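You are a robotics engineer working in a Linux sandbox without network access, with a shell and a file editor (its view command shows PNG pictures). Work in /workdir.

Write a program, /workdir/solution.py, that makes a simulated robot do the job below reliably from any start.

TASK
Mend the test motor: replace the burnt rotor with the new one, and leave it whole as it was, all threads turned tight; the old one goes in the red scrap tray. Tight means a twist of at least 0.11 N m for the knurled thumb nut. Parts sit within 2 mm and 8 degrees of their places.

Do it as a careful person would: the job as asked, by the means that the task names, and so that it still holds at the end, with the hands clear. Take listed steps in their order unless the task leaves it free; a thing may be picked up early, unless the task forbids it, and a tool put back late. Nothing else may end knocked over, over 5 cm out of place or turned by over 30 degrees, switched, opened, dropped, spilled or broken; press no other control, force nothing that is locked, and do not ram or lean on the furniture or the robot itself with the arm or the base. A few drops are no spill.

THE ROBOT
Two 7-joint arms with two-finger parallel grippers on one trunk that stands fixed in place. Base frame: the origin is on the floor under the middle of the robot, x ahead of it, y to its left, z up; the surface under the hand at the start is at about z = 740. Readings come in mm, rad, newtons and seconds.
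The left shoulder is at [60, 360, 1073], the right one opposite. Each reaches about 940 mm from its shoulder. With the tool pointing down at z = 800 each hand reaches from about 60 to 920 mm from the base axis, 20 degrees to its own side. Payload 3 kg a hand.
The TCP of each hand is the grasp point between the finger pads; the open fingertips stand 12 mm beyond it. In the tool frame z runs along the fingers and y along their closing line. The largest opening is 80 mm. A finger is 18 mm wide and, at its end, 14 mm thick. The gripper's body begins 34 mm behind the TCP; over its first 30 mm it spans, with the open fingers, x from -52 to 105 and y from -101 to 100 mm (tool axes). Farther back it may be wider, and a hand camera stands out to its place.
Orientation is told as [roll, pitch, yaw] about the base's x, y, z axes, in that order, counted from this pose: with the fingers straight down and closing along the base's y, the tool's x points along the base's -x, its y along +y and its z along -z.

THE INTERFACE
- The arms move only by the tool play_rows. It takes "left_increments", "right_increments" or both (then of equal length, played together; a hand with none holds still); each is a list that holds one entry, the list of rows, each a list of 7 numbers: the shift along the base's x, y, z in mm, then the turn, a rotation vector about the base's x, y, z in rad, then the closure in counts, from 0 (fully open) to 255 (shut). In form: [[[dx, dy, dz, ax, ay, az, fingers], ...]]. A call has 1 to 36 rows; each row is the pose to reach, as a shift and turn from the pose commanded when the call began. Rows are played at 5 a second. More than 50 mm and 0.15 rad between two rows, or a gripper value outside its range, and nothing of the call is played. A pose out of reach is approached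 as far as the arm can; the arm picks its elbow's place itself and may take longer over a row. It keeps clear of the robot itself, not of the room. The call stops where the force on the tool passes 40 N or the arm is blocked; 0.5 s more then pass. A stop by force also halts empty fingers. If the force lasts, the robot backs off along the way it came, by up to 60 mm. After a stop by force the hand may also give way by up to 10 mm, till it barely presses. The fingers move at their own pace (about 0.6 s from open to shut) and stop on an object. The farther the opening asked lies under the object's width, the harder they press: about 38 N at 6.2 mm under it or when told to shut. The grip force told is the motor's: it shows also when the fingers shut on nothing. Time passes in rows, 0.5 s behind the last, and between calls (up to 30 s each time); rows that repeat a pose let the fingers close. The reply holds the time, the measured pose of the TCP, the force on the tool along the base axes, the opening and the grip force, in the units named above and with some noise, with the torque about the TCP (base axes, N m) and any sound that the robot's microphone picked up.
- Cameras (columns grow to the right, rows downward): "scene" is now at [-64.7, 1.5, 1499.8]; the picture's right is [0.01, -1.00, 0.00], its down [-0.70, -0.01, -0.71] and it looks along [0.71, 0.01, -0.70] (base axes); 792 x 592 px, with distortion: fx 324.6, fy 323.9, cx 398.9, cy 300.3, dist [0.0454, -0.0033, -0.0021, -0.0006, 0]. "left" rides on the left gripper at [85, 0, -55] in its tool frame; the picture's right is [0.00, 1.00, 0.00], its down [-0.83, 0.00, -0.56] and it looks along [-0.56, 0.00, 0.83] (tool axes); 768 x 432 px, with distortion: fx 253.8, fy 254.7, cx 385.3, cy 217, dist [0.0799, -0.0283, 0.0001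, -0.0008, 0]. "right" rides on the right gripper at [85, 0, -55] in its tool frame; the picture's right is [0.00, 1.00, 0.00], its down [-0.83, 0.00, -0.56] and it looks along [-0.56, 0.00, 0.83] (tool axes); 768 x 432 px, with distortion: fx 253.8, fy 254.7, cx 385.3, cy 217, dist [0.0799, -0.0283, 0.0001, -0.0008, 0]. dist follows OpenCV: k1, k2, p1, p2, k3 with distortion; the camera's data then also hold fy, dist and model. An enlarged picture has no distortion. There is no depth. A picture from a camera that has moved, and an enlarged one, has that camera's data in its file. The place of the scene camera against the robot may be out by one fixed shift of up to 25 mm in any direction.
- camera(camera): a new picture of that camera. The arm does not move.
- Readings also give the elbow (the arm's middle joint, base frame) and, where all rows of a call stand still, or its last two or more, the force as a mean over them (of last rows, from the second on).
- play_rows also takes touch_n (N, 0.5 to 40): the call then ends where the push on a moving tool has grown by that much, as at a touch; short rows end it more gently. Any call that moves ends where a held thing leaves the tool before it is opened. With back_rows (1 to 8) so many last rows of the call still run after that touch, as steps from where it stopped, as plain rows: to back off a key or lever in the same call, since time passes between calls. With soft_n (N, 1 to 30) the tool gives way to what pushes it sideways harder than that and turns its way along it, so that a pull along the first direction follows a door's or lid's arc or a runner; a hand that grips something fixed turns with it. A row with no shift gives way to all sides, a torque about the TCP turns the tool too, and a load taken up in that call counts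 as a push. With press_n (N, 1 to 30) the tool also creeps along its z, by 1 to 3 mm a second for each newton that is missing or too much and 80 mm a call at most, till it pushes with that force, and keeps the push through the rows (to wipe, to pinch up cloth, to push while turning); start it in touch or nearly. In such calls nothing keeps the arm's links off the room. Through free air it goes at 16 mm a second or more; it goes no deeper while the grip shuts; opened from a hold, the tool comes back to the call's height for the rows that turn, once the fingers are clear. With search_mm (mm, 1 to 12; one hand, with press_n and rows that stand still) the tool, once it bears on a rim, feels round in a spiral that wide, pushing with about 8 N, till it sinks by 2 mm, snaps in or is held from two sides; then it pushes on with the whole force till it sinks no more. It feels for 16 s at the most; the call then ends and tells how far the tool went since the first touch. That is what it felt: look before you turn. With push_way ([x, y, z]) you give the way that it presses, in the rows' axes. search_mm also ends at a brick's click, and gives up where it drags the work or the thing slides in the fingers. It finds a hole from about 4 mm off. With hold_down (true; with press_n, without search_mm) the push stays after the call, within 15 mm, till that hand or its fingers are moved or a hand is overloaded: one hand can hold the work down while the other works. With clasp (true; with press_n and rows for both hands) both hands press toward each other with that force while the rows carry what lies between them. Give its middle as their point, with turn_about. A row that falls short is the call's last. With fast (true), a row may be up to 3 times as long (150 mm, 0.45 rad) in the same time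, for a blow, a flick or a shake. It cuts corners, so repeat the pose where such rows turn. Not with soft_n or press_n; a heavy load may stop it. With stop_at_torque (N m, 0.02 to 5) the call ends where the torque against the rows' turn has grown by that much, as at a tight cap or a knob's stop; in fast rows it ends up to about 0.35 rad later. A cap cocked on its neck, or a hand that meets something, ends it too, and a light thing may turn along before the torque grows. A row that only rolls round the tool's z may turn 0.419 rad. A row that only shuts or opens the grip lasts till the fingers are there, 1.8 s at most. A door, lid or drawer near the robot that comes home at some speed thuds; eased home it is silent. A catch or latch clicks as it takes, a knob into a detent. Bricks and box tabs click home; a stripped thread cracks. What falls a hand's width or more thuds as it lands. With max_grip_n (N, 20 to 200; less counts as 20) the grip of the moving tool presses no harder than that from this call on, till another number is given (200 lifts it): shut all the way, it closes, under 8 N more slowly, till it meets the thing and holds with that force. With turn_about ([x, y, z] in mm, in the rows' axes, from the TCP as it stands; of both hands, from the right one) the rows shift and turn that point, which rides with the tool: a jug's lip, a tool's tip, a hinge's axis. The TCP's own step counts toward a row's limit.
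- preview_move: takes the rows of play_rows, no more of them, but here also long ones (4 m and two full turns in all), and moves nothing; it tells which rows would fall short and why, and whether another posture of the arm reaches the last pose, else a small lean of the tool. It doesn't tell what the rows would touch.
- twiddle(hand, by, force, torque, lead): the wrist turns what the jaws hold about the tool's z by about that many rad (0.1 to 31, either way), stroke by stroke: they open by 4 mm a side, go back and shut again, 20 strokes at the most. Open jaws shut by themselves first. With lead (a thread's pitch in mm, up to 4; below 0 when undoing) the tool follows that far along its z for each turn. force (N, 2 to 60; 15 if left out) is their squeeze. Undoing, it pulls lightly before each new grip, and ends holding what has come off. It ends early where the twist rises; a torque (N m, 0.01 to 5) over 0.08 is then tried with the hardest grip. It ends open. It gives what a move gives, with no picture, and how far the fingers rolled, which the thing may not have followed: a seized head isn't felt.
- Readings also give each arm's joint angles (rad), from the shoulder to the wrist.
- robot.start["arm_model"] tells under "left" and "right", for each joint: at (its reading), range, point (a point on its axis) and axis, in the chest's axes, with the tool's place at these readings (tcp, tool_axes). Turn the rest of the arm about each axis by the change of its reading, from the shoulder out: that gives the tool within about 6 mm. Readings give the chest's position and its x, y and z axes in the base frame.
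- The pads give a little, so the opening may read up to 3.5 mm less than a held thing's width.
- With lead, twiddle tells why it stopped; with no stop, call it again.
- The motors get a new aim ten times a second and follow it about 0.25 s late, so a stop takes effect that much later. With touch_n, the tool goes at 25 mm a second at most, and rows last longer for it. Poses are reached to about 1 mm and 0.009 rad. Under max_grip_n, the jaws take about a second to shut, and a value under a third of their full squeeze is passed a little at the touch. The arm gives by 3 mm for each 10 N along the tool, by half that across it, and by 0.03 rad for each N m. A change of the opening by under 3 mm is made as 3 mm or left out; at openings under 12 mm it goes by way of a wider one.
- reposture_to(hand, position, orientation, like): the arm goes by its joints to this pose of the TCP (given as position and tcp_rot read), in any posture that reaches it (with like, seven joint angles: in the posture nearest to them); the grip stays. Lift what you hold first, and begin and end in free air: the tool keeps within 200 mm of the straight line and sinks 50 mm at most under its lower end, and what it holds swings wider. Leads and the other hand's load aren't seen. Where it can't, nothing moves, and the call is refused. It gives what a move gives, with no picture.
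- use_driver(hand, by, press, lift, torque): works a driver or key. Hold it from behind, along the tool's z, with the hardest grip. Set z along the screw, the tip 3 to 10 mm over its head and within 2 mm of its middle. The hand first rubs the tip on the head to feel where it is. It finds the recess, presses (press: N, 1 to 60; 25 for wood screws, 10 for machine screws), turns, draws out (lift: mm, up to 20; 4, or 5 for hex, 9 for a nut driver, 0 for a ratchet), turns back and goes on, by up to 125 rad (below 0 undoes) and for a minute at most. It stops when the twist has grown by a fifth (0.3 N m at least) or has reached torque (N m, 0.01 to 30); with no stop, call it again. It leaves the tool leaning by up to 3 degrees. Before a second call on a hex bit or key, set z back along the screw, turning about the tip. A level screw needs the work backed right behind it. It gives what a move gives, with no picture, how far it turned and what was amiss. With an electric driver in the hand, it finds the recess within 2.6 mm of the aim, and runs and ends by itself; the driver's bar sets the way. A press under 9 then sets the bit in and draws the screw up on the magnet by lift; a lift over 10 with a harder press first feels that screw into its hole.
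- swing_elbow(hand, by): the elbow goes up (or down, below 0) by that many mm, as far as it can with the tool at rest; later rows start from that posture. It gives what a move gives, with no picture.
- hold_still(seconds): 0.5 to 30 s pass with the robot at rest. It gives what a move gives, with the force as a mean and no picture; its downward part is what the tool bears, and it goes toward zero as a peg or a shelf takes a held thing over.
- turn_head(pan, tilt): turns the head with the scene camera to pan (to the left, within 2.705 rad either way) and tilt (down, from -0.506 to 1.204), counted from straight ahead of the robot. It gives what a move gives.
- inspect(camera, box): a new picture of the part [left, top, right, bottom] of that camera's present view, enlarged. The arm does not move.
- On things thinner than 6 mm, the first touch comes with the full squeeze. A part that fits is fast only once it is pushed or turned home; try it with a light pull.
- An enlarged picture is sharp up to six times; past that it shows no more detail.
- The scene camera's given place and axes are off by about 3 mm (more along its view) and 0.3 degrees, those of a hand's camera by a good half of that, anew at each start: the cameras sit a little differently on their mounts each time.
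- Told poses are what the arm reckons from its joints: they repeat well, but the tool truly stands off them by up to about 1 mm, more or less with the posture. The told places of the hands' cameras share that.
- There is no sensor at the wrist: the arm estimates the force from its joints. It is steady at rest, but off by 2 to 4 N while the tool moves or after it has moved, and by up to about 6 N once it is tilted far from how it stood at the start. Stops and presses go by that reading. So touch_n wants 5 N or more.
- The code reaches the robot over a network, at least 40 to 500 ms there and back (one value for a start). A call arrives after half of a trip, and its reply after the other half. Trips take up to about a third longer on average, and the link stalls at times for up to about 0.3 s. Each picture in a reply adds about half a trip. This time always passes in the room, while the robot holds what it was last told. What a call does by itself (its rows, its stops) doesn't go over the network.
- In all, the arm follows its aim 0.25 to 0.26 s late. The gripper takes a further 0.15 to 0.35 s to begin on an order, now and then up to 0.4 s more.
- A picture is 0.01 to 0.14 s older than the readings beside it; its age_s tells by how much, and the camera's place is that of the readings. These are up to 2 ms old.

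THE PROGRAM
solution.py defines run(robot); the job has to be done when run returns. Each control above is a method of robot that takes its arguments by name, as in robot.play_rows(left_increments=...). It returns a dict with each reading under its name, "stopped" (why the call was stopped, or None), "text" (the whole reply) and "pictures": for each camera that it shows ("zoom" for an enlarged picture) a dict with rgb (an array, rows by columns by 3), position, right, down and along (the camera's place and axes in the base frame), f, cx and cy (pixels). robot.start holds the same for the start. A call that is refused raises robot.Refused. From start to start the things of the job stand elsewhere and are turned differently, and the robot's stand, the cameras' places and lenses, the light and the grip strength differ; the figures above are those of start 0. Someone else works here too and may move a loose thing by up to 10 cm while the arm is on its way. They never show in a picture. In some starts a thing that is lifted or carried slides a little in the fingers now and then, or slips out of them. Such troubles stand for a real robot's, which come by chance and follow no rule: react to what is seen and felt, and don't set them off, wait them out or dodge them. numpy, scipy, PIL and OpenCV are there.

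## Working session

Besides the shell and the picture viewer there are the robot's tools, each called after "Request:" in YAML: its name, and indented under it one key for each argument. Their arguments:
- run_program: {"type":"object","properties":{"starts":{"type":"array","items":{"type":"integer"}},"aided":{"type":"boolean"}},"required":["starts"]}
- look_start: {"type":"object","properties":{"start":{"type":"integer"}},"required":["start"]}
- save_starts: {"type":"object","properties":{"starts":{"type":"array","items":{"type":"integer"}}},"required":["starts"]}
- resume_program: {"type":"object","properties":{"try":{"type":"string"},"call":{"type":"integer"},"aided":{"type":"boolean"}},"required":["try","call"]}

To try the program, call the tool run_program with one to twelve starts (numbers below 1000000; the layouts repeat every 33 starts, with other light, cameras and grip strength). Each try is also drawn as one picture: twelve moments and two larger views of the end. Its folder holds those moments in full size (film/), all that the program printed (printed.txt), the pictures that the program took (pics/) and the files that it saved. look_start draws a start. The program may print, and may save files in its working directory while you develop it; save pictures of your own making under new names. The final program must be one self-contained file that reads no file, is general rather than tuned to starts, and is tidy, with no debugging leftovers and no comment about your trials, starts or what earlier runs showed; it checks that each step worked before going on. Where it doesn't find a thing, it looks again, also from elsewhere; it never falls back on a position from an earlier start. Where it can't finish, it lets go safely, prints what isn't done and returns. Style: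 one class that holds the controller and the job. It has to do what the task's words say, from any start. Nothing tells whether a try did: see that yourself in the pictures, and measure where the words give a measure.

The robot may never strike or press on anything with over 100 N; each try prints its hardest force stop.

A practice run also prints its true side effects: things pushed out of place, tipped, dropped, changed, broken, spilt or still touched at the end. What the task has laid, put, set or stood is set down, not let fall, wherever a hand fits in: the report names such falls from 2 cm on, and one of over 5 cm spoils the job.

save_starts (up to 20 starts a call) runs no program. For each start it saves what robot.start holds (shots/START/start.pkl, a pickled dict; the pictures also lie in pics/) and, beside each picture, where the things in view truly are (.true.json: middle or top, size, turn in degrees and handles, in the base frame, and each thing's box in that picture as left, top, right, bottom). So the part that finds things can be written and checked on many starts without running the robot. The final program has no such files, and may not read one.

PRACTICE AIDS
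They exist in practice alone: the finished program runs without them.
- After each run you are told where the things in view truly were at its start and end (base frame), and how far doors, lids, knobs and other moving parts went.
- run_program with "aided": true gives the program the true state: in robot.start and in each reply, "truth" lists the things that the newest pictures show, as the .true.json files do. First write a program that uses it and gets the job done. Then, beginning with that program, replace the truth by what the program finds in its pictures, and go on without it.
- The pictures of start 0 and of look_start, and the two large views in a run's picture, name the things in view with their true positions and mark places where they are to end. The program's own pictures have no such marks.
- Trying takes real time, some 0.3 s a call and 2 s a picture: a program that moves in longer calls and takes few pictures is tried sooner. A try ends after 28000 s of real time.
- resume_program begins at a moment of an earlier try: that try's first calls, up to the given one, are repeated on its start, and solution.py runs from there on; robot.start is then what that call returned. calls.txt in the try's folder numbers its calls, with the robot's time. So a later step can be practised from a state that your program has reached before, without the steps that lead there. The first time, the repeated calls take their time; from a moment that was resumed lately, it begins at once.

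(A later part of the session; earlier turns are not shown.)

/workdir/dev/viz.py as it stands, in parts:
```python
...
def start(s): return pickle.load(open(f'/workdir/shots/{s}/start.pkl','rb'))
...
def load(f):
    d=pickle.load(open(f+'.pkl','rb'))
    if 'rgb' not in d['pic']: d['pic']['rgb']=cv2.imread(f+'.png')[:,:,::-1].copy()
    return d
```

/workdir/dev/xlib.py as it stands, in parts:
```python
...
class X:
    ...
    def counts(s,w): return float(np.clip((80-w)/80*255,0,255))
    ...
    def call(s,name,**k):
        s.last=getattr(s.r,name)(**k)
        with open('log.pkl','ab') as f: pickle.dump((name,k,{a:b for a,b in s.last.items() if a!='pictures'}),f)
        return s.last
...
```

```bash
cd /workdir/dev; cat xlib.py e10.py; cat dbg.py; cat mk.sh lg.sh; ls /workdir /workdir/dev; ls /workdir/runs 2>/dev/null | tail -30
```

```text
import numpy as np, cv2, pickle
from scipy.spatial.transform import Rotation as Rot
R0=np.diag([-1.,1,-1])
def Rz(a): return Rot.from_euler('z',a).as_matrix()
def Ry(a): return Rot.from_euler('y',a).as_matrix()
def Rx(a): return Rot.from_euler('x',a).as_matrix()
def down(yaw=0,pitch=0,roll=0): return Rz(np.radians(yaw))@Ry(np.radians(pitch))@Rx(np.radians(roll))@R0
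class X:
    def __init__(s,robot):
        s.r=robot; s.last=robot.start; s.g={'left':0,'right':0}; s.n=0
        for h in s.g:
            w=s.last[h+'_gripper_width']
            if s.last[h+'_gripper_force']>5: s.g[h]=255
            else: s.g[h]=s.counts(w)
        s.cmd={h:s.pose(h) for h in s.g}
    def counts(s,w): return float(np.clip((80-w)/80*255,0,255))
    def pose(s,h):
        return np.array(s.last[h+'_position'],float), Rot.from_euler('xyz',s.last[h+'_tcp_rot']).as_matrix()@R0
    def show(s,h,tag=''):
        l=s.last
        print(tag,'t',l['t'],h,l[h+'_position'],l[h+'_tcp_rot'],'F',l[h+'_wrist_force'],'T',l[h+'_wrist_torque'],'w',l[h+'_gripper_width'],l[h+'_gripper_force'],'stop',l['stopped'])
        ex=[x for x in l['text'].split('\n') if not x.startswith(('left_','right_','t:','chest','head')) and 'joints allow' not in x]
        if ex: print('   >>',ex)
    def call(s,name,**k):
        s.last=getattr(s.r,name)(**k)
        with open('log.pkl','ab') as f: pickle.dump((name,k,{a:b for a,b in s.last.items() if a!='pictures'}),f)
        return s.last
    def sync(s,h): s.cmd[h]=s.pose(h)
    def move(s,h,p=None,R=None,w=None,step=40,astep=0.13,hold=0,tag='',**k):
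        p0,Ra=s.cmd[h]
        p=p0 if p is None else np.array(p,float); R=Ra if R is None else R
        if w is not None: s.g[h]=s.counts(w)
        d=p-p0; rv=Rot.from_matrix(R@Ra.T).as_rotvec()
        n=max(1,int(np.ceil(max(np.linalg.norm(d)/step,np.linalg.norm(rv)/astep))))
        fr=list(np.arange(1,n+1)/n)+[1.0]*hold; f0=0
        while fr:
            ch,fr=fr[:36],fr[36:]
            rows=[[*map(float,d*(f-f0)),*map(float,rv*(f-f0)),s.g[h]] for f in ch]
            f0=ch[-1]
            s.call('play_rows',**{h+'_increments':[rows]},**k)
            if s.last['stopped']: break
        if s.last['stopped'] or 'press_n' in k or 'soft_n' in k: s.sync(h)
        else: s.cmd[h]=(p,R)
        s.show(h,tag); return s.last
    def rel(s,h,d,**k): return s.move(h,s.cmd[h][0]+np.array(d,float),**k)
    def pic(s,cam,name,box=None):
        if box is None: r=s.r.camera(camera=cam); p=r['pictures'][cam]
        else: r=s.r.inspect(camera=cam,box=[float(b) for b in box]); p=r['pictures']['zoom']
        cv2.imwrite(name+'.png',p['rgb'][:,:,::-1])
        pickle.dump(dict(pic=p,last={k:v for k,v in s.last.items() if k!='pictures'},truth=r.get('truth'),text=r['text']),open(name+'.pkl','wb'))
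        return p
    def cam_pose(s,h):
        p,R=s.pose(h)
        return p+R@np.array([85,0,-55.]), R@np.array([[0,1,0],[-.8266,0,-.5627],[-.5627,0,.8266]]).T
    def zoom(s,h,name,P,size):
        c,A=s.cam_pose(h); q=A.T@(np.array(P,float)-c); k=s.r.start['pictures'][h] if h in s.r.start.get('pictures',{}) else dict(f=254,cx=384,cy=216)
        u=k['cx']+k['f']*q[0]/q[2]; v=k['cy']+k['f']*q[1]/q[2]; r=k['f']*size/2/q[2]
        return s.pic(h,name,[max(0,u-r),max(0,v-r),min(768,u+r),min(432,v+r)])
    def look(s,h,P,dist,yaw=0,pitch=0,**k):
        R=down(yaw,pitch); al=R@np.array([-.5627,0,.8266])
        c=np.array(P,float)-al*dist
        return s.move(h,c-R@np.array([85,0,-55.]),R,**k)

    def truth(s,*names):
        r=s.r.camera(camera='right')
        print('   truth',[(t['name'],t['centre'],t['yaw'],t.get('tilt')) for t in r.get('truth',[]) if 'centre' in t and any(n in t['name'] for n in names)])
    def roll(s,h,a,pre=None,post=None,dz=0,**k):
        # a about the tool z (down)
        p,R=s.cmd[h]; ax=R[:,2]; n=int(np.ceil(abs(a)/0.41)); rows=[]
        if pre is not None: s.g[h]=s.counts(pre); rows.append([0,0,0,0,0,0,s.g[h]])
        for i in range(1,n+1): rows.append([0,0,dz*i/n,*map(float,ax*a*i/n),s.g[h]])
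        if post is not None: rows.append(list(rows[-1])); s.g[h]=s.counts(post); rows.append(rows[-1][:6]+[s.g[h]])
        s.call('play_rows',**{h+'_increments':[rows]},**k)
        if s.last['stopped']: s.sync(h)
        else: s.cmd[h]=(p+[0,0,dz],Rot.from_rotvec(ax*a).as_matrix()@R)
        s.show(h,'roll'); print('      q7',s.last[h+'_joint angles'][6])
def run(robot):
    x=X(robot); h=min(('left','right'),key=lambda h:robot.start[h+'_position'][2])
    def tr():
        r=robot.inspect(camera=h,box=[285,220,485,400]); l=x.last; p=np.array(l[h+'_position'])
        T=r['truth']; n=min((t for t in T if 'centre' in t and 'knurl' in t['name']),key=lambda t:np.linalg.norm(t['centre']-p)); m=[t for t in T if t['name']=='motor frame' and 'centre' in t][0]
        return n['yaw'],n['centre'][:2],m['tilt']
    x.show=lambda *a:None
    def play(rows): return x.call('play_rows',**{h+'_increments':[[[0,0,0,0,0,float(a),g] for a,g in rows]]})[h+'_wrist_torque'][2]
    o=x.counts(27)
    for k in range(16):
        A=1.2
        T1=play([(0,255)]+[(-A*f,255) for f in (1/3,2/3,1,1,1,1)]); a=tr()
        T1b=x.call('hold_still',seconds=0.5)[h+'_wrist_torque'][2]
        T2=play([(0,o)]*3); T3=x.call('hold_still',seconds=0.5)[h+'_wrist_torque'][2]
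        play([(A*f,o) for f in (1/3,2/3,1)]); print(k,T1,T1b,T2,T3,'d %.2f'%(T1-T2),a,tr()[0],x.last['t'])


# ======== DEBUG WRAPPER (not part of the final program) ========
import pickle, time, inspect as _insp
np.set_printoptions(precision=2, suppress=True, linewidth=200)
_LOG = open('log.txt', 'w', buffering=1)
_S = SimpleNamespace(t=0.0, truth={}, nfit=0, ncall=0, npic=0, rgb=None)
def log(*a): print(*a, file=_LOG)
class _Rob:
    def __init__(s, robot): s.r = robot; s.start = robot.start; s.Refused = robot.Refused
    def __getattr__(s, control):
        def f(**k):
            try: l = getattr(s.r, control)(**k)
            except s.r.Refused as e: log('  REFUSED', control, e); raise
            _S.ncall += 1
            if control in ('camera', 'inspect'):
                _S.npic += 1; _S.truth = [t for t in l.get('truth', []) if 'centre' in t]
                _S.rgb = list(l['pictures'].values())[0]['rgb']
                return l
            _S.t = l['t']
            with open('log.pkl', 'ab') as g: pickle.dump((_S.ncall, control, k, {a: b for a, b in l.items() if a != 'pictures'}), g)
            h = k.get('hand') or ('left' if 'left_increments' in k else 'right')
            ex = [x[:170] for x in l['text'].split('\n') if not x.startswith(('left_', 'right_', 't:', 'chest', 'head', 'stops so far')) and 'joints allow' not in x]
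            who = [fr.function for fr in _insp.stack(0)[2:8] if fr.function not in ('rows', 'play', 'move', 'attempt', 'mend', 'run', 'f', '<module>')][:2]
            n = len(k[h + '_increments'][0]) if h + '_increments' in k else control
            log('  #%d %.1f %s %s %s' % (_S.ncall, l['t'], '<'.join(who), h[0], n), l[h + '_position'], l[h + '_tcp_rot'], 'F', l[h + '_wrist_force'], 'w', l[h + '_gripper_width'], l[h + '_gripper_force'], 'q2', l[h + '_joint angles'][2], 'q6', l[h + '_joint angles'][6], ex or '')
            return l
        return f
_fit = fit
_TN = {'whole': 'motor frame', 'motor': 'motor frame', 'tray': 'red scrap tray', 'holder': 'rotor holder', 'bridge': 'bearing bridge', 'left nut': 'knurled thumb nut', 'right nut': 'knurled thumb nut'}
_TC = {'rotor': 6.1, 'bridge': -14.5, 'nut': 0, 'motor': 58, 'whole': 58, 'tray': 20, 'holder': 8}
def fit(views, scene, shape, pose, spread, reach=4.0, axes=EYE):
    res, q = _fit(views, scene, shape, pose, spread, reach, axes)
    name = next((n for n in SHAPES if SHAPES[n] is shape), 'motor' if shape.radius > 60 else 'pads')
    _S.nfit += 1
    c = res[0] + res[1][:, 2] * _TC.get(kind(name), 0)
    T = [t for t in _S.truth if t['name'] == _TN.get(name, name)]
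    T = min(T, key=lambda t: np.linalg.norm(t['centre'] - c)) if T else None
    log('  fit%d %s %s q %.2f' % (_S.nfit, _insp.stack(0)[1].function, name, q), 'at', res[0].round(1), 'z', res[1][:, 2], 'moved', (res[0] - pose[0]).round(1), rotvec(res[1] @ pose[1].T).round(3),
        *(('ERR', (c - T['centre']).round(1), 'tilt', T.get('tilt')) if T else ()))
    def lite(sc): return [(next((n for n in SHAPES if SHAPES[n] is s), s), p, R) for s, p, R in sc]
    vs = [{**{k: v for k, v in vars(w).items() if k not in ('rgb', 'shares')}} for w in views]
    with open('fits.pkl', 'ab') as g:
        pickle.dump(dict(n=_S.nfit, name=name, who=_insp.stack(0)[1].function, views=vs, scene=lite(scene), shape=lite([(shape, 0, 0)])[0][0], pose=pose, spread=spread, reach=reach, axes=axes, res=res, q=q, truth=T, t=_S.t), g)
    return res, q
class Dbg(MotorRepair):
    def picture(self, hand, point=None, size=0.0):
        v = super().picture(hand, point, size)
        v.file = 'v%03d.png' % _S.npic; v.mat = self.cameras[hand].mat; v.hand = hand
        cv2.imwrite(v.file, _S.rgb[:, :, ::-1]); log('  #%d pic %s' % (_S.ncall, v.file))
        return v
    def attempt(self, action, *a):
        if action.__name__ not in ('tidy_up', 'move'): log('== %.1f' % _S.t, action.__name__, *a, 'cpu %.0f' % time.process_time())
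        try:
            action(*a); return True
        except (RuntimeError, self.robot.Refused) as fault:
            print('Trouble at %.0f:' % _S.t, fault); log('!! TROUBLE', fault); return False
    def pick(self, hand, name, grip):
        log(' pick', hand, name, 'cost %.1f' % grip.cost, grip.pose[0], grip.pose[1][:, 2]); return super().pick(hand, name, grip)
def run(robot):
    try: Dbg(_Rob(robot)).mend()
    finally: print('sim t', _S.t, 'calls', _S.ncall, 'pics', _S.npic, 'cpu %.0f' % time.process_time())
#!/bin/bash
cd /workdir/dev; cat src/*.py dbg.py "$@" > /workdir/solution.py
#!/bin/bash
# lg.sh RUN from to : log lines between sim times, strokes left out
d=$(ls -d /workdir/runs/*$1 | tail -1)
awk -v a=${2:-0} -v b=${3:-9999} '/^  #[0-9]+ [0-9]/{t=$2} /^==/{t=$2} t>=a&&t<=b' $d/log.txt | grep -v ' pic v' | grep -v "${4:-stroke<}" | sed -e 's/right hand out of reach, approached as far as the arm can/OOR/;s/left hand out of reach, approached as far as the arm can/OOR/;s/ q2 / /;s/ q6 / /;s/, /,/g;s/  */ /g' | cut -c1-${W:-190}
/workdir:
dev
mont.py
pics
runs
shots
solution.py
start0
tab.py

/workdir/dev:
an1.py
bak
cat.py
dbg.py
dbg_old.py
e1.py
e10.py
e2.py
e3.py
e4.py
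e5.py
e6.py
e7.py
e8.py
e9.py
ed.py
fake.py
geo.py
kin0.py
kin1.py
lg.sh
mk.sh
off.py
old
qd.py
rep.py
sp.py
src
t1.py
t2.py
t3.py
t4.py
t5.py
t6.py
t7.py
t8.py
t9.py
viz.py
xlib.py
014_start2
014_start20
014_start21
014_start25
014_start29
014_start31
014_start5
014_start9
015_start0
015_start1
015_start10
015_start2
016_start0
016_start1
016_start2
016_start3
016_start4
016_start6
017_start0
018_start0
019_start0
019_start1
019_start3
019_start4
019_start6
019_start7
020_start0
021_start0
022_start0
023_start4
```

```bash
cd /workdir/runs; ls 019_start0 | grep -v '^v[0-9]' ; cat 019_start0/printed.txt | head -40; cat 022_start0/printed.txt | cut -c1-200; cat 023_start4/printed.txt | cut -c1-200
```

```text
calls.txt
film
film.png
fits.pkl
log.pkl
log.txt
pics
printed.txt
solution.py
Trouble at 238: the burnt rotor is not where it was
The motor is mended.
sim t 568.0 calls 233 pics 42 cpu 29
0 0.08 0.09 0.04 0.04 d 0.04 (-101.0, [719.0, -87.0], 0) -101.0 428.1
1 0.08 0.08 0.08 0.09 d 0.00 (-170.0, [720.0, -87.0], 0) -170.0 436.0
2 0.13 0.14 0.16 0.14 d -0.03 (122.0, [720.0, -87.0], 0) 122.0 443.9
3 0.03 0.05 0.06 0.05 d -0.03 (54.0, [720.0, -87.0], 0) 54.0 451.9
4 0.03 0.04 0.03 0.03 d 0.00 (-15.0, [720.0, -87.0], 0) -15.0 459.9
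5 0.06 0.05 0.1 0.08 d -0.04 (-81.0, [720.0, -87.0], 0) -81.0 467.8
6 0.27 0.23 -0.01 0.01 d 0.28 (-126.0, [720.0, -87.0], 0) -126.0 476.0
7 0.3 0.3 0.13 0.13 d 0.17 (-132.0, [720.0, -87.0], 0) -132.0 484.1
8 0.1 0.09 -0.13 -0.15 d 0.23 (-135.0, [720.0, -87.0], 0) -135.0 492.3
9 0.1 0.09 0.08 0.06 d 0.02 (-138.0, [720.0, -87.0], 0) -138.0 500.6
10 0.1 0.09 0.04 0.03 d 0.06 (-140.0, [720.0, -87.0], 0) -140.0 508.4
11 0.15 0.12 0.08 0.07 d 0.07 (-142.0, [720.0, -87.0], 0) -142.0 516.5
12 0.17 0.16 0.13 0.14 d 0.04 (-144.0, [720.0, -87.0], 0) -144.0 524.5
13 0.36 0.33 0.3 0.28 d 0.06 (-145.0, [720.0, -87.0], 0) -145.0 532.7
14 0.24 0.23 0.18 0.18 d 0.06 (-147.0, [720.0, -87.0], 0) -147.0 540.9
15 0.07 0.09 0.02 0.03 d 0.05 (-149.0, [720.0, -87.0], 0) -149.0 549.0
0 -0.1 -0.08 -0.08 -0.08 d -0.02 (-160.0, [720.0, 12.0], 0) -160.0 482.0
1 -0.1 -0.06 -0.06 -0.06 d -0.04 (132.0, [720.0, 12.0], 0) 132.0 491.9
2 -0.04 -0.04 -0.02 -0.02 d -0.02 (63.0, [719.0, 12.0], 0) 63.0 502.0
3 -0.05 -0.03 -0.03 -0.03 d -0.02 (-6.0, [720.0, 13.0], 0) -6.0 512.7
4 -0.14 -0.13 -0.06 -0.06 d -0.08 (-74.0, [720.0, 12.0], 0) -73.0 523.1
5 -0.01 0.02 0.03 0.03 d -0.04 (-142.0, [720.0, 12.0], 0) -142.0 533.4
6 -0.13 -0.11 -0.1 -0.11 d -0.03 (149.0, [719.0, 12.0], 0) 149.0 543.8
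7 -0.11 -0.13 -0.13 -0.14 d 0.02 (80.0, [720.0, 12.0], 0) 80.0 553.9
8 -0.04 -0.03 0.01 0.01 d -0.05 (12.0, [720.0, 12.0], 0) 12.0 564.3
9 -0.28 -0.26 -0.24 -0.24 d -0.04 (-57.0, [719.0, 13.0], 0) -57.0 574.5
10 0.0 0.0 -0.05 -0.05 d 0.05 (-125.0, [719.0, 13.0], 1) -124.0 584.5
11 0.1 0.08 -0.11 -0.1 d 0.21 (-137.0, [720.0, 12.0], 0) -136.0 594.9
12 0.09 0.04 -0.07 -0.07 d 0.16 (-153.0, [720.0, 13.0], 0) -153.0 605.1
13 0.0 -0.02 -0.05 -0.05 d 0.05 (-164.0, [720.0, 12.0], 0) -164.0 615.3
14 -0.03 -0.07 -0.13 -0.14 d 0.10 (-167.0, [720.0, 12.0], 0) -167.0 625.5
15 -0.03 -0.08 -0.13 -0.14 d 0.10 (-170.0, [720.0, 12.0], 0) -170.0 635.7
```

```bash
cd /workdir/runs; for r in 019_start0 019_start1 019_start3 019_start4 019_start6 019_start7 016_start*; do echo $r; grep -h 'twiddle' $r/log.txt | sed -e 's/, /,/g' | cut -c1-330; done | head -70; cat ../dev/e9.py
```

```text
019_start0
  #30 90.3 twiddle<unscrew r twiddle [719.8,-89.1,865.9] [0.005,0.0,-2.298] F [0.6,0.6,-0.3] w 17.0 27.2 q2 0.763 q6 -3.234 ['fingers rolled: -5.411','strokes: 2','stopped: it has come off its thread and is still held']
  #59 178.9 twiddle<unscrew r twiddle [719.6,-155.3,866.8] [0.002,-0.002,-2.389] F [0.9,1.0,0.5] w 16.8 26.1 q2 0.532 q6 -3.33 ['fingers rolled: -5.411','strokes: 2','stopped: it has come off its thread and is still held']
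  #191 450.7 twiddle<screw_on r twiddle [718.7,-87.8,860.5] [0.002,0.0,-0.255] F [0.4,1.0,1.3] w 27.9 0.1 q2 -0.297 q6 0.501 ['fingers rolled: 7.627','strokes: 4','stopped: the twist at the wrist rose to the torque asked for']
  #228 561.9 twiddle<screw_on r twiddle [720.4,-154.2,860.1] [0.005,-0.005,0.908] F [0.6,1.1,0.9] w 28.1 0.1 q2 -0.037 q6 -0.63 ['fingers rolled: 6.37','strokes: 4','stopped: the twist at the wrist rose to the torque asked for']
019_start1
  #32 110.1 twiddle<unscrew l twiddle [769.0,12.0,866.0] [-0.002,0.002,1.398] F [-0.1,-0.2,1.0] w 17.2 26.3 q2 -0.304 q6 1.751 ['fingers rolled: -5.236','strokes: 2','stopped: it has come off its thread and is still held']
  #60 206.8 twiddle<unscrew r twiddle [770.2,-54.6,865.8] [0.003,0.002,-2.283] F [-0.8,-0.3,-1.7] w 17.2 26.6 q2 0.733 q6 -3.325 ['fingers rolled: -5.411','strokes: 2','stopped: it has come off its thread and is still held']
  #185 509.4 twiddle<screw_on l twiddle [769.5,12.0,860.2] [-0.005,-0.002,-2.482] F [-1.0,-0.2,-1.5] w 27.8 0.0 q2 0.332 q6 -1.916 ['fingers rolled: 7.54','strokes: 4','stopped: the twist at the wrist rose to the torque asked for']
  #223 639.0 twiddle<screw_on r twiddle [770.8,-54.0,861.6] [0.001,-0.004,0.464] F [-1.1,-1.6,-3.4] w 27.6 0.1 q2 -0.113 q6 -0.103 ['fingers rolled: 6.999','strokes: 4','stopped: the twist at the wrist rose to the torque asked for']
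019_start3
  #31 103.0 twiddle<unscrew l twiddle [720.4,63.5,865.8] [-0.003,0.004,1.601] F [-0.4,0.7,-0.8] w 17.1 26.8 q2 -0.175 q6 1.939 ['fingers rolled: -5.411','strokes: 2','stopped: it has come off its thread and is still held']
  #59 196.2 twiddle<unscrew l twiddle [721.3,-1.9,865.8] [0.0,0.002,1.349] F [-0.6,1.0,-1.0] w 17.1 25.6 q2 -0.169 q6 1.775 ['fingers rolled: -5.236','strokes: 2','stopped: it has come off its thread and is still held']
  #183 520.2 twiddle<screw_on l twiddle [719.5,62.8,859.1] [0.002,0.017,-2.676] F [-0.3,0.7,0.8] w 27.9 0.1 q2 0.457 q6 -2.019 ['fingers rolled: 17.174','strokes: 7','stopped: the twist at the wrist rose to the torque asked for']
  #193 578.0 twiddle<screw_on l twiddle [721.7,62.8,861.2] [0.0,-0.002,-0.81] F [-0.1,0.5,-0.3] w 27.3 0.1 q2 0.093 q6 -0.344 ['fingers rolled: 6.37','strokes: 5','stopped: the twist at the wrist rose to the torque asked for']
  #224 709.3 twiddle<screw_on l twiddle [719.7,-2.3,859.9] [-0.012,0.002,-0.982] F [-1.3,1.7,0.8] w 27.9 0.0 q2 0.145 q6 -0.424 ['fingers rolled: 17.994','strokes: 7']
  #225 736.9 twiddle<screw_on l twiddle [719.8,-2.0,859.9] [-0.007,-0.004,-1.831] F [-1.3,1.2,0.7] w 27.9 0.1 q2 0.288 q6 -1.208 ['fingers rolled: 3.578','strokes: 4','stopped: the twist at the wrist rose to the torque asked for']
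019_start4
  #30 100.5 twiddle<unscrew r twiddle [719.0,12.1,865.8] [0.002,0.0,-2.173] F [-1.2,0.6,-1.3] w 17.3 27.8 q2 0.75 q6 -3.293 ['fingers rolled: -5.411','strokes: 2','stopped: it has come off its thread and is still held']
  #59 200.0 twiddle<unscrew r twiddle [718.7,-54.6,865.1] [-0.002,0.002,-2.255] F [-1.4,0.6,-1.3] w 17.1 27.4 q2 0.45 q6 -3.386 ['fingers rolled: -5.411','strokes: 2','stopped: it has come off its thread and is still held']
  #189 543.3 twiddle<screw_on r twiddle [720.1,12.4,860.9] [0.003,-0.01,1.464] F [-0.5,1.8,-0.2] w 27.7 0.1 q2 0.204 q6 -0.871 ['fingers rolled: 17.994','strokes: 8']
  #190 605.6 twiddle<screw_on r twiddle [720.0,12.1,861.0] [0.009,-0.005,1.169] F [-0.2,0.9,-0.6] w 27.5 0.1 q2 0.096 q6 -0.623 ['fingers rolled: 7.103','strokes: 8','stopped: the twist at the wrist rose to the torque asked for']
  #227 761.6 twiddle<screw_on r twiddle [719.7,-53.3,861.6] [-0.002,0.0,2.876] F [-2.1,1.1,-1.2] w 27.5 0.0 q2 0.428 q6 -2.243 ['fingers rolled: 13.299','strokes: 8','stopped: the twist at the wrist rose to the torque asked for']
019_start6
  #40 121.6 twiddle<unscrew l twiddle [768.2,61.6,866.4] [-0.003,0.0,1.452] F [0.7,1.9,-0.3] w 16.8 26.0 q2 -0.215 q6 1.765 ['fingers rolled: -5.236','strokes: 2','stopped: it has come off its thread and is still held']
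  #68 212.5 twiddle<unscrew l twiddle [768.3,-4.6,866.5] [-0.002,-0.002,1.375] F [0.4,0.5,-0.4] w 17.1 26.9 q2 -0.093 q6 1.824 ['fingers rolled: -5.236','strokes: 2','stopped: it has come off its thread and is still held']
  #210 537.6 twiddle<screw_on l twiddle [769.6,65.5,861.3] [-0.006,-0.001,1.822] F [1.6,0.2,-0.1] w 16.5 26.9 q2 1.527 q6 -3.639 ['fingers rolled: 9.599','strokes: 8','stopped: the arm has no room for the strokes']
019_start7
  #32 102.1 twiddle<unscrew l twiddle [718.8,113.3,866.2] [-0.004,-0.002,1.665] F [-1.0,-1.5,-1.3] w 17.0 26.4 q2 -0.117 q6 1.97 ['fingers rolled: -5.411','strokes: 2','stopped: it has come off its thread and is still held']
  #61 192.7 twiddle<unscrew l twiddle [719.2,47.7,866.5] [0.002,0.002,1.583] F [-0.1,-0.7,-0.4] w 17.0 26.2 q2 -0.188 q6 1.936 ['fingers rolled: -5.411','strokes: 2','stopped: it has come off its thread and is still held']
  #183 447.3 twiddle<screw_on l twiddle [719.5,113.2,860.0] [0.002,-0.007,-2.342] F [-1.4,-0.3,0.4] w 27.8 0.1 q2 0.445 q6 -1.773 ['fingers rolled: 7.261','strokes: 4','stopped: the twist at the wrist rose to the torque asked for']
  #218 571.7 twiddle<screw_on l twiddle [719.3,46.8,859.9] [-0.014,0.009,-1.616] F [-0.6,-1.0,-0.5] w 27.0 0.1 q2 0.26 q6 -1.051 ['fingers rolled: 13.369','strokes: 6','stopped: the twist at the wrist rose to the torque asked for']
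016_start0
016_start1
  #32 109.4 twiddle<unscrew l twiddle [769.5,12.4,867.0] [0.003,0.002,1.394] F [1.0,0.9,-0.8] w 17.0 26.6 q2 -0.29 q6 1.752 ['fingers rolled: -5.236','strokes: 2','stopped: it has come off its thread and is still held']
  #60 207.5 twiddle<unscrew r twiddle [771.1,-55.1,866.9] [0.002,0.003,-2.285] F [-1.2,0.8,-2.4] w 17.2 26.6 q2 0.742 q6 -3.321 ['fingers rolled: -5.411','strokes: 2','stopped: it has come off its thread and is still held']
  #199 556.0 twiddle<screw_on l twiddle [769.4,13.1,855.8] [-0.012,0.002,-0.733] F [-0.5,0.8,0.5] w 0.0 0.1 q2 0.084 q6 -0.258 ['fingers rolled: 8.378','strokes: 3','stopped: the grip shut on nothing']
016_start2
  #30 91.5 twiddle<unscrew r twiddle [719.8,14.0,867.3] [0.003,-0.006,-2.173] F [0.0,2.2,1.5] w 17.3 24.6 q2 0.745 q6 -3.293 ['fingers rolled: -5.411','strokes: 2','stopped: it has come off its thread and is still held']
  #59 182.9 twiddle<unscrew r twiddle [719.1,-53.7,867.3] [0.0,0.005,-2.25] F [1.0,1.5,1.9] w 17.1 23.9 q2 0.494 q6 -3.372 ['fingers rolled: -5.411','strokes: 2','stopped: it has come off its thread and is still held']
  #209 503.1 twiddle<screw_on r twiddle [718.8,11.2,857.4] [-0.007,-0.004,0.445] F [-1.9,0.5,0.9] w 0.0 19.8 q2 -0.143 q6 0.01 ['fingers rolled: 7.261','strokes: 3','stopped: the grip shut on nothing']
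  #218 528.9 twiddle<screw_on r twiddle [720.0,13.1,857.4] [0.001,-0.002,-2.708] F [0.2,-0.1,2.2] w 27.9 0.0 q2 0.368 q6 -2.902 ['fingers rolled: 0.192','strokes: 2','stopped: the twist at the wrist rose to the torque asked for']
  #264 664.6 twiddle<screw_on r twiddle [719.7,-53.1,857.3] [0.0,0.012,0.581] F [-1.4,2.5,1.7] w 27.9 0.0 q2 -0.182 q6 -0.23 ['fingers rolled: 7.086','strokes: 4','stopped: the twist at the wrist rose to the torque asked for']
016_start3
  #31 103.5 twiddle<unscrew l twiddle [720.7,64.1,867.3] [-0.004,0.002,1.602] F [0.4,1.1,0.2] w 17.1 26.7 q2 -0.176 q6 1.939 ['fingers rolled: -5.411','strokes: 2','stopped: it has come off its thread and is still held']
  #59 198.6 twiddle<unscrew l twiddle [721.1,-2.4,867.9] [0.004,0.002,1.353] F [-1.1,1.3,-0.3] w 17.1 26.5 q2 -0.195 q6 1.768 ['fingers rolled: -5.236','strokes: 2','stopped: it has come off its thread and is still held']
  #183 505.6 twiddle<screw_on l twiddle [720.8,63.1,853.2] [0.002,0.009,-0.879] F [-0.8,-0.2,2.4] w 0.0 26.1 q2 0.15 q6 -0.382 ['fingers rolled: 11.694','strokes: 4','stopped: the grip shut on nothing']
016_start4
  #30 98.5 twiddle<unscrew r twiddle [719.0,11.6,866.6] [0.002,0.0,-2.175] F [-1.4,0.2,-1.9] w 17.3 27.7 q2 0.75 q6 -3.292 ['fingers rolled: -5.411','strokes: 2','stopped: it has come off its thread and is still held']
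  #59 196.7 twiddle<unscrew r twiddle [719.3,-54.3,866.7] [0.003,0.002,-2.255] F [-0.8,0.5,0.0] w 17.1 27.8 q2 0.456 q6 -3.379 ['fingers rolled: -5.411','strokes: 2','stopped: it has come off its thread and is still held']
  #202 554.9 twiddle<screw_on r twiddle [719.6,12.6,854.2] [-0.005,-0.002,1.625] F [-0.2,0.3,0.1] w 0.0 28.1 q2 0.133 q6 -1.051 ['fingers rolled: 11.694','strokes: 4','stopped: the grip shut on nothing']
016_start6
  #34 103.8 twiddle<unscrew l twiddle [769.4,61.7,867.6] [0.0,0.002,1.454] F [0.2,1.0,-0.1] w 16.8 27.3 q2 -0.094 q6 1.813 ['fingers rolled: -5.236','strokes: 2','stopped: it has come off its thread and is still held']
  #62 193.1 twiddle<unscrew l twiddle [767.7,-4.3,868.0] [-0.003,0.0,1.203] F [1.9,3.0,-1.2] w 17.1 26.1 q2 -0.019 q6 1.674 ['fingers rolled: -5.061','strokes: 2','stopped: it has come off its thread and is still held']
  #189 464.7 twiddle<screw_on l twiddle [768.4,62.9,858.9] [-0.003,0.005,-1.911] F [1.4,0.7,-2.5] w 27.9 0.0 q2 0.291 q6 -1.393 ['fingers rolled: 7.383','strokes: 4','stopped: the twist at the wrist rose to the torque asked for']
  #223 536.7 twiddle<screw_on l twiddle [769.3,-1.9,858.2] [-0.003,0.002,1.345] F [-0.1,2.6,-0.8] w 0.0 18.2 q2 -0.162 q6 1.766 ['fingers rolled: 0.0','strokes: 0','stopped: the jaws are shut,and hold nothing']
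def tilted(az,al):
    w=level(az); z=-w*np.sin(al)-UP*np.cos(al); x=w*np.cos(al)-UP*np.sin(al); return np.column_stack([x,np.cross(z,x),z])
def run(robot):
    j=Dbg(robot); j.verbose=False; T={}
    def keep(name,h,r):
        p=r['pictures'].get(h) or r['pictures']['zoom']; p=dict(p); cv2.imwrite(name+'.png',p.pop('rgb')[:,:,::-1])
        pickle.dump(dict(pic=p,hand=h,last={k:v for k,v in j.state.items() if k!='pictures'},truth=r.get('truth')),open(name+'.pkl','wb'))
        for t in r.get('truth') or []:
            if 'centre' in t: T[t['name']]=t
    for t in robot.start.get('truth') or []:
        if 'centre' in t: T[t['name']]=t
    for h in HANDS: j.opening[h]=60; j.move(h,(np.append(j.aim[h][0][:2],1080),DOWN))
    for h in sorted(HANDS,key=lambda h:SIDE[h]*j.aim[h][0][1]): j.move(h,(np.array([650,SIDE[h]*170,1080.]),DOWN))
    for h in HANDS:
        keep('s'+h[0],h,robot.camera(camera=h))
        keep('f'+h[0],h,robot.inspect(camera=h,box=[257,240,513,384]))
    if 'leaflet' not in T: return
    def pr(n): t=T[n]; return np.array([*t['centre'][:2],740.]),turn(UP*np.radians(t['yaw']-90))
    p,R=pr('leaflet'); j.things['leaflet']=(p+R@[96,0,0],R)
    j.things['tray']=pr('red scrap tray'); j.things['motor']=pr('motor frame'); m=j.things['motor'][0]
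    j.things['bridge']=(m+UP*102,EYE); j.things['a nut']=(m+[0,33,115],EYE); j.things['b nut']=(m+[0,-33,115],EYE)
    h='right' if m[1]<0 else 'left'; o=HANDS[h=='left']
    j.move(o,(np.array([600,SIDE[o]*440,1080.]),DOWN))
    def zoom(name,P,size):
        t,R=j.pose(h); c=t+R@[85,0,-55.]; A=R@np.array([[0,1,0],[-.8266,0,-.5627],[-.5627,0,.8266]]).T
        q=A.T@(P-c); x=q[:2]/q[2]; x=x*(1+.08*(x@x)-.028*(x@x)**2); u,v=254*x+[385,217]; r=254*size/2/q[2]
        keep(name,h,robot.inspect(camera=h,box=[float(b) for b in (max(0,u-r),max(0,v-r),min(768,u+r),min(432,v+r))]))
    for k,yaw in enumerate((0.5*SIDE[h],-1.4*SIDE[h])):
        j.travel(h,(m+UP*160,upright(yaw))); zoom('m%d'%k,m+UP*95,110)
    n=np.array(T['new rotor']['centre'])
    P=[(n+UP*z+level(a)*d,tilted(a,al)) for z in (70,120,170) for a in np.arange(0,6.28,.52) for al,d in ((0,0),(.3,20),(-.3,-20))]
    r=j.rate(h,P,60); r=np.minimum(r,15)-np.array([p[2] for p,_ in P])/20
    j.travel(h,P[r.argmax()]); zoom('r',n,130); keep('w',h,robot.camera(camera=h))
```

```bash
cd /workdir/runs; cat > /tmp/l.py <<'E'
import pickle,sys
for r in sys.argv[1:]:
    f=open(r+'/log.pkl','rb'); L=[]
    while True:
        try: L.append(pickle.load(f))
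        except EOFError: break
    h='right'
    print(r)
    for k in range(0,len(L),5):
        a=L[k][2]; b=L[k+2][2]
        print(k//5,a[h+'_position'],a[h+'_tcp_rot'],'w',a[h+'_gripper_width'],a[h+'_gripper_force'],'F',a[h+'_wrist_force'],b[h+'_wrist_force'],'T',a[h+'_wrist_torque'],b[h+'_wrist_torque'],a[h+'_joint angles'][6], b[h+'_tcp_rot'][2])
E
python3 /tmp/l.py 022_start0 023_start4 | sed 's/, /,/g'
```

```text
022_start0
0 [720.2,-88.6,860.9] [-0.003,0.0,2.578] w 16.8 38.7 F [0.8,0.1,0.6] [0.3,1.0,0.8] T [0.22,-0.02,0.08] [0.07,0.0,0.04] -2.215 2.578
1 [719.8,-87.9,860.6] [-0.007,-0.004,2.581] w 16.8 37.7 F [0.3,1.0,0.5] [0.1,0.8,0.5] T [-0.02,-0.07,0.08] [-0.01,-0.06,0.08] -2.225 2.581
2 [719.9,-88.1,860.8] [-0.007,-0.003,2.575] w 16.8 37.8 F [0.7,1.1,0.3] [0.3,1.2,0.4] T [-0.07,0.0,0.13] [-0.08,-0.01,0.16] -2.208 2.575
3 [720.1,-88.4,860.9] [-0.007,-0.004,2.579] w 16.8 37.9 F [0.0,-0.2,0.5] [-0.3,-0.2,0.6] T [0.03,-0.06,0.03] [0.05,-0.08,0.06] -2.22 2.581
4 [720.1,-88.4,860.8] [-0.005,-0.002,2.574] w 16.8 38.5 F [0.2,-0.5,1.1] [0.0,1.0,1.1] T [-0.19,-0.03,0.03] [-0.21,0.0,0.03] -2.218 2.576
5 [719.9,-88.1,860.6] [-0.002,-0.002,2.582] w 16.8 37.8 F [0.9,1.4,1.3] [0.3,1.6,0.7] T [-0.31,-0.04,0.06] [-0.34,0.0,0.1] -2.222 2.574
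6 [719.4,-87.7,861.4] [-0.007,-0.005,2.58] w 16.8 38.4 F [0.5,3.0,0.6] [-0.1,1.1,-0.1] T [-0.2,0.01,0.27] [-0.31,-0.03,-0.01] -2.225 2.58
7 [719.8,-87.6,861.3] [-0.005,-0.003,2.585] w 16.6 38.0 F [1.0,1.6,0.7] [1.4,0.4,0.5] T [-0.02,-0.05,0.3] [0.0,-0.06,0.13] -2.229 2.576
8 [719.6,-87.3,861.1] [-0.005,0.0,2.579] w 16.6 38.3 F [0.2,0.9,0.4] [0.5,-0.4,0.8] T [0.0,-0.12,0.1] [0.09,0.01,-0.13] -2.208 2.579
9 [719.6,-87.3,860.2] [-0.003,-0.007,2.578] w 16.8 38.4 F [1.5,1.7,1.0] [0.8,0.8,1.9] T [-0.14,-0.08,0.1] [0.02,-0.02,0.08] -2.213 2.578
10 [719.6,-87.7,860.4] [-0.006,-0.007,2.581] w 16.8 37.6 F [0.4,1.2,0.6] [-0.2,0.8,0.6] T [-0.08,-0.19,0.1] [-0.06,-0.18,0.04] -2.222 2.581
11 [719.6,-87.4,861.2] [-0.002,0.0,2.581] w 16.6 38.2 F [1.0,1.0,2.6] [1.2,0.2,0.8] T [-0.04,0.01,0.15] [0.03,0.08,0.08] -2.218 2.581
12 [719.9,-87.5,861.2] [-0.002,-0.005,2.581] w 16.6 38.1 F [-0.1,2.0,0.2] [0.4,0.4,0.2] T [0.16,0.09,0.17] [0.1,0.08,0.13] -2.222 2.581
13 [719.6,-87.6,861.3] [-0.004,-0.002,2.58] w 16.6 38.2 F [1.1,2.4,0.9] [1.0,0.3,1.1] T [0.09,0.1,0.36] [-0.01,0.09,0.3] -2.22 2.58
14 [719.5,-87.5,861.3] [-0.005,0.0,2.583] w 16.8 37.9 F [1.7,1.4,0.9] [0.7,0.1,0.9] T [-0.1,0.06,0.24] [-0.06,0.01,0.18] -2.222 2.574
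15 [720.2,-87.7,861.1] [-0.003,-0.004,2.581] w 16.8 37.4 F [0.4,2.3,-0.1] [0.2,0.9,-0.1] T [-0.09,0.02,0.07] [-0.15,0.0,0.02] -2.224 2.581
023_start4
0 [718.7,12.9,861.5] [0.004,-0.002,2.702] w 16.6 48.1 F [0.2,1.0,-0.3] [0.2,0.5,-0.3] T [-0.24,-0.05,-0.1] [-0.23,-0.02,-0.08] -2.159 2.704
1 [718.7,12.7,860.9] [-0.002,-0.002,2.7] w 16.6 48.2 F [-0.1,1.5,-1.2] [-0.4,0.3,-1.2] T [-0.26,0.0,-0.1] [-0.26,-0.02,-0.06] -2.171 2.7
2 [718.8,12.9,861.1] [-0.001,0.002,2.702] w 17.0 48.1 F [-0.3,1.2,-0.5] [-0.9,0.6,-0.8] T [-0.03,-0.16,-0.04] [-0.13,-0.16,-0.02] -2.168 2.702
3 [718.9,12.6,861.1] [0.0,-0.005,2.7] w 16.6 47.8 F [-0.3,1.4,-0.7] [-0.5,1.2,-0.6] T [-0.2,-0.04,-0.05] [-0.19,-0.03,-0.03] -2.164 2.7
4 [719.1,12.4,861.4] [0.0,0.0,2.702] w 16.3 48.0 F [-0.2,0.5,0.4] [-0.2,0.4,-0.1] T [-0.11,0.09,-0.14] [-0.05,0.08,-0.06] -2.159 2.702
5 [718.9,12.5,860.9] [0.002,-0.002,2.7] w 17.0 48.3 F [0.5,1.2,-0.7] [0.2,0.9,-0.7] T [-0.2,0.01,-0.01] [-0.22,0.0,0.03] -2.168 2.702
6 [718.7,12.5,860.7] [-0.003,0.0,2.705] w 16.8 48.1 F [-0.1,1.0,-0.9] [-0.4,1.2,-0.9] T [-0.36,-0.01,-0.13] [-0.39,-0.04,-0.1] -2.166 2.705
7 [718.9,12.6,861.1] [-0.002,-0.002,2.704] w 16.3 47.6 F [-0.1,0.1,-0.1] [-0.2,-0.5,-0.2] T [-0.24,-0.04,-0.11] [-0.23,0.05,-0.13] -2.161 2.704
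8 [718.9,12.7,861.1] [0.0,-0.004,2.705] w 16.3 48.2 F [-0.8,0.2,-0.4] [-1.2,-0.2,-0.4] T [-0.22,-0.1,-0.04] [-0.17,-0.14,0.01] -2.175 2.698
9 [718.7,12.6,860.9] [-0.003,0.0,2.7] w 16.6 48.7 F [0.2,0.7,-0.3] [-0.1,1.1,-0.2] T [-0.22,-0.06,-0.28] [-0.16,-0.06,-0.24] -2.164 2.702
10 [718.9,12.6,861.1] [-0.003,0.004,2.711] w 16.3 47.8 F [-0.1,3.8,-0.1] [-0.5,1.5,0.0] T [-0.37,-0.46,0.0] [-0.4,-0.22,-0.05] -2.166 2.702
11 [718.7,13.0,860.9] [0.002,0.0,2.709] w 16.3 48.2 F [0.6,2.6,-1.0] [0.2,1.1,-1.3] T [-0.21,-0.08,0.1] [-0.43,0.04,-0.11] -2.161 2.7
12 [718.5,13.3,861.2] [0.0,-0.002,2.709] w 16.3 47.8 F [-0.2,3.4,0.0] [-0.6,1.4,-0.4] T [-0.21,-0.09,0.09] [-0.29,0.03,-0.07] -2.173 2.7
13 [718.9,12.9,861.0] [-0.004,-0.004,2.707] w 16.3 47.9 F [-0.4,2.8,-0.1] [-0.3,0.8,0.2] T [-0.32,-0.18,0.0] [-0.29,-0.17,-0.05] -2.169 2.705
14 [718.9,12.8,861.3] [-0.002,-0.002,2.702] w 16.3 47.8 F [0.4,1.9,-0.7] [-0.1,1.1,-0.6] T [-0.39,0.0,-0.03] [-0.32,0.02,-0.13] -2.161 2.702
15 [719.0,12.8,861.5] [-0.002,-0.003,2.705] w 16.5 48.2 F [0.8,3.5,1.1] [0.9,1.4,0.5] T [-0.15,0.01,-0.03] [-0.17,0.06,-0.13] -2.161 2.705
```

```bash
cd /workdir/dev; cat > e11.py <<'E'
def run(robot):
    x=X(robot); h=min(('left','right'),key=lambda h:robot.start[h+'_position'][2])
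    def tr():
        r=robot.inspect(camera=h,box=[285,220,485,400]); l=x.last; p=np.array(l[h+'_position'])
        T=r['truth']; n=min((t for t in T if 'centre' in t and 'knurl' in t['name']),key=lambda t:np.linalg.norm(t['centre']-p)); m=[t for t in T if t['name']=='motor frame' and 'centre' in t][0]
        return n['yaw'],n['centre'],m['tilt'],m['yaw']
    x.show=lambda *a:None
    def play(rows): return x.call('play_rows',**{h+'_increments':[[[0,0,0,0,0,float(a),g] for a,g in rows]]})[h+'_wrist_torque'][2]
    o=x.counts(27)
    def stroke(A):
        n=int(A/0.41)+1; fs=list(np.arange(1,n+1)/n)
        T1=play([(0,255)]+[(-A*f,255) for f in fs+[1,1,1]])
        T2=play([(0,o)]*3)
        play([(A*f,o) for f in fs]); return '%.2f'%(T1-T2)
    for k in range(13):
        print(k,'long',stroke(1.2),'probes',stroke(0.1),stroke(0.25),tr(),x.last['t'])
    for A in (0.05,0.1,0.2,0.3,0.4,0.5,0.6,0.7,0.8,0.9,1.0,1.1,1.3,1.6,2.0): print(A,stroke(A),tr())
E
cat xlib.py e11.py > ../solution.py
```

```text
(no output)
```

Request:
resume_program:
  try: "019_start0"
  call: 190
  aided: true

```text
start 0: the program ran to its end; ended at 687 s after 190 calls; force stops 0; side effects: none; picture: runs/024_start0/film.png
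truly, at the start (base frame, mm): motor frame middle [720.0, -120.0, 798.0], turned 90.0 degrees; field stator middle [720.0, -120.0, 793.0], turned 90.0 degrees; new rotor middle [621.0, -62.0, 754.0], turned 28.0 degrees; bearing bridge middle [720.0, -120.0, 827.0], turned 90.0 degrees; knurled thumb nut middle [720.0, -153.0, 848.0], turned 90.0 degrees; knurled thumb nut middle [720.0, -87.0, 848.0], turned 90.0 degrees; burnt rotor middle [720.0, -120.0, 798.0], turned 90.0 degrees; red scrap tray top [720.0, 105.0, 743.0], turned 90.0 degrees; rotor holder middle [720.0, -300.0, 748.0], turned 90.0 degrees; leaflet middle [474.0, -123.0, 873.0], turned 91.0 degrees; red scrap tray middle [720.0, 105.0, 760.0], turned 90.0 degrees
truly, at the end (base frame, mm): motor frame middle [720.0, -120.0, 798.0], turned 89.0 degrees; field stator middle [720.0, -120.0, 793.0], turned 91.0 degrees; new rotor middle [720.0, -120.0, 798.0], turned 35.0 degrees; bearing bridge middle [720.0, -119.0, 828.0], turned 89.0 degrees; knurled thumb nut middle [810.0, -268.0, 746.0], turned -64.0 degrees; knurled thumb nut middle [720.0, -87.0, 848.0], turned 178.0 degrees; burnt rotor middle [711.0, 118.0, 758.0], turned -63.0 degrees; red scrap tray top [720.0, 105.0, 743.0], turned 90.0 degrees; red scrap tray middle [720.0, 105.0, 760.0], turned 90.0 degrees; rotor holder middle [720.0, -300.0, 748.0], turned 90.0 degrees; leaflet middle [474.0, -123.0, 873.0], turned 91.0 degrees
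0 long -0.09 probes 0.08 -0.01 (-121.0, [720.0, -87.0, 849.0], 0, 90.0) 434.3
1 long 0.01 probes 0.00 -0.02 (151.0, [720.0, -87.0, 849.0], 0, 90.0) 448.4
2 long 0.01 probes -0.02 0.03 (62.0, [720.0, -87.0, 848.0], 0, 90.0) 462.8
3 long -0.03 probes 0.01 -0.02 (-27.0, [720.0, -87.0, 848.0], 0, 90.0) 477.3
4 long 0.06 probes 0.11 0.21 (-111.0, [720.0, -87.0, 848.0], 0, 89.0) 492.0
5 long 0.16 probes 0.09 0.26 (-136.0, [720.0, -87.0, 848.0], 0, 89.0) 506.5
6 long 0.12 probes 0.09 0.01 (-145.0, [720.0, -87.0, 848.0], 0, 89.0) 520.9
7 long 0.11 probes 0.16 0.01 (-148.0, [720.0, -87.0, 848.0], 0, 90.0) 535.2
8 long 0.05 probes 0.12 0.00 (-153.0, [720.0, -87.0, 848.0], 0, 89.0) 550.4
9 long 0.14 probes 0.34 0.12 (-158.0, [720.0, -87.0, 848.0], 0, 89.0) 564.7
10 long 0.13 probes 0.16 0.21 (-162.0, [720.0, -87.0, 848.0], 0, 89.0) 579.0
11 long 0.06 probes 0.23 0.18 (-165.0, [720.0, -87.0, 848.0], 0, 89.0) 593.2
12 long 0.05 probes 0.03 0.11 (-167.0, [720.0, -87.0, 848.0], 0, 89.0) 607.7
0.05 0.06 (-167.0, [720.0, -87.0, 848.0], 0, 89.0)
0.1 -0.04 (-168.0, [720.0, -87.0, 848.0], 0, 89.0)
0.2 0.03 (-168.0, [720.0, -87.0, 848.0], 0, 89.0)
0.3 0.16 (-169.0, [720.0, -87.0, 848.0], 0, 89.0)
0.4 0.12 (-171.0, [720.0, -87.0, 848.0], 0, 89.0)
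0.5 0.10 (-172.0, [720.0, -87.0, 848.0], 0, 89.0)
0.6 0.02 (-173.0, [720.0, -87.0, 848.0], 0, 89.0)
0.7 0.09 (-174.0, [720.0, -87.0, 848.0], 0, 89.0)
0.8 0.14 (-175.0, [720.0, -87.0, 848.0], 0, 89.0)
0.9 0.21 (-176.0, [720.0, -87.0, 848.0], 0, 89.0)
1.0 0.10 (-177.0, [720.0, -87.0, 848.0], 0, 89.0)
1.1 0.26 (-178.0, [720.0, -87.0, 848.0], 0, 89.0)
1.3 0.11 (-179.0, [720.0, -87.0, 848.0], 0, 89.0)
1.6 0.31 (179.0, [720.0, -87.0, 848.0], 0, 89.0)
2.0 0.10 (178.0, [720.0, -87.0, 848.0], 0, 89.0)
```

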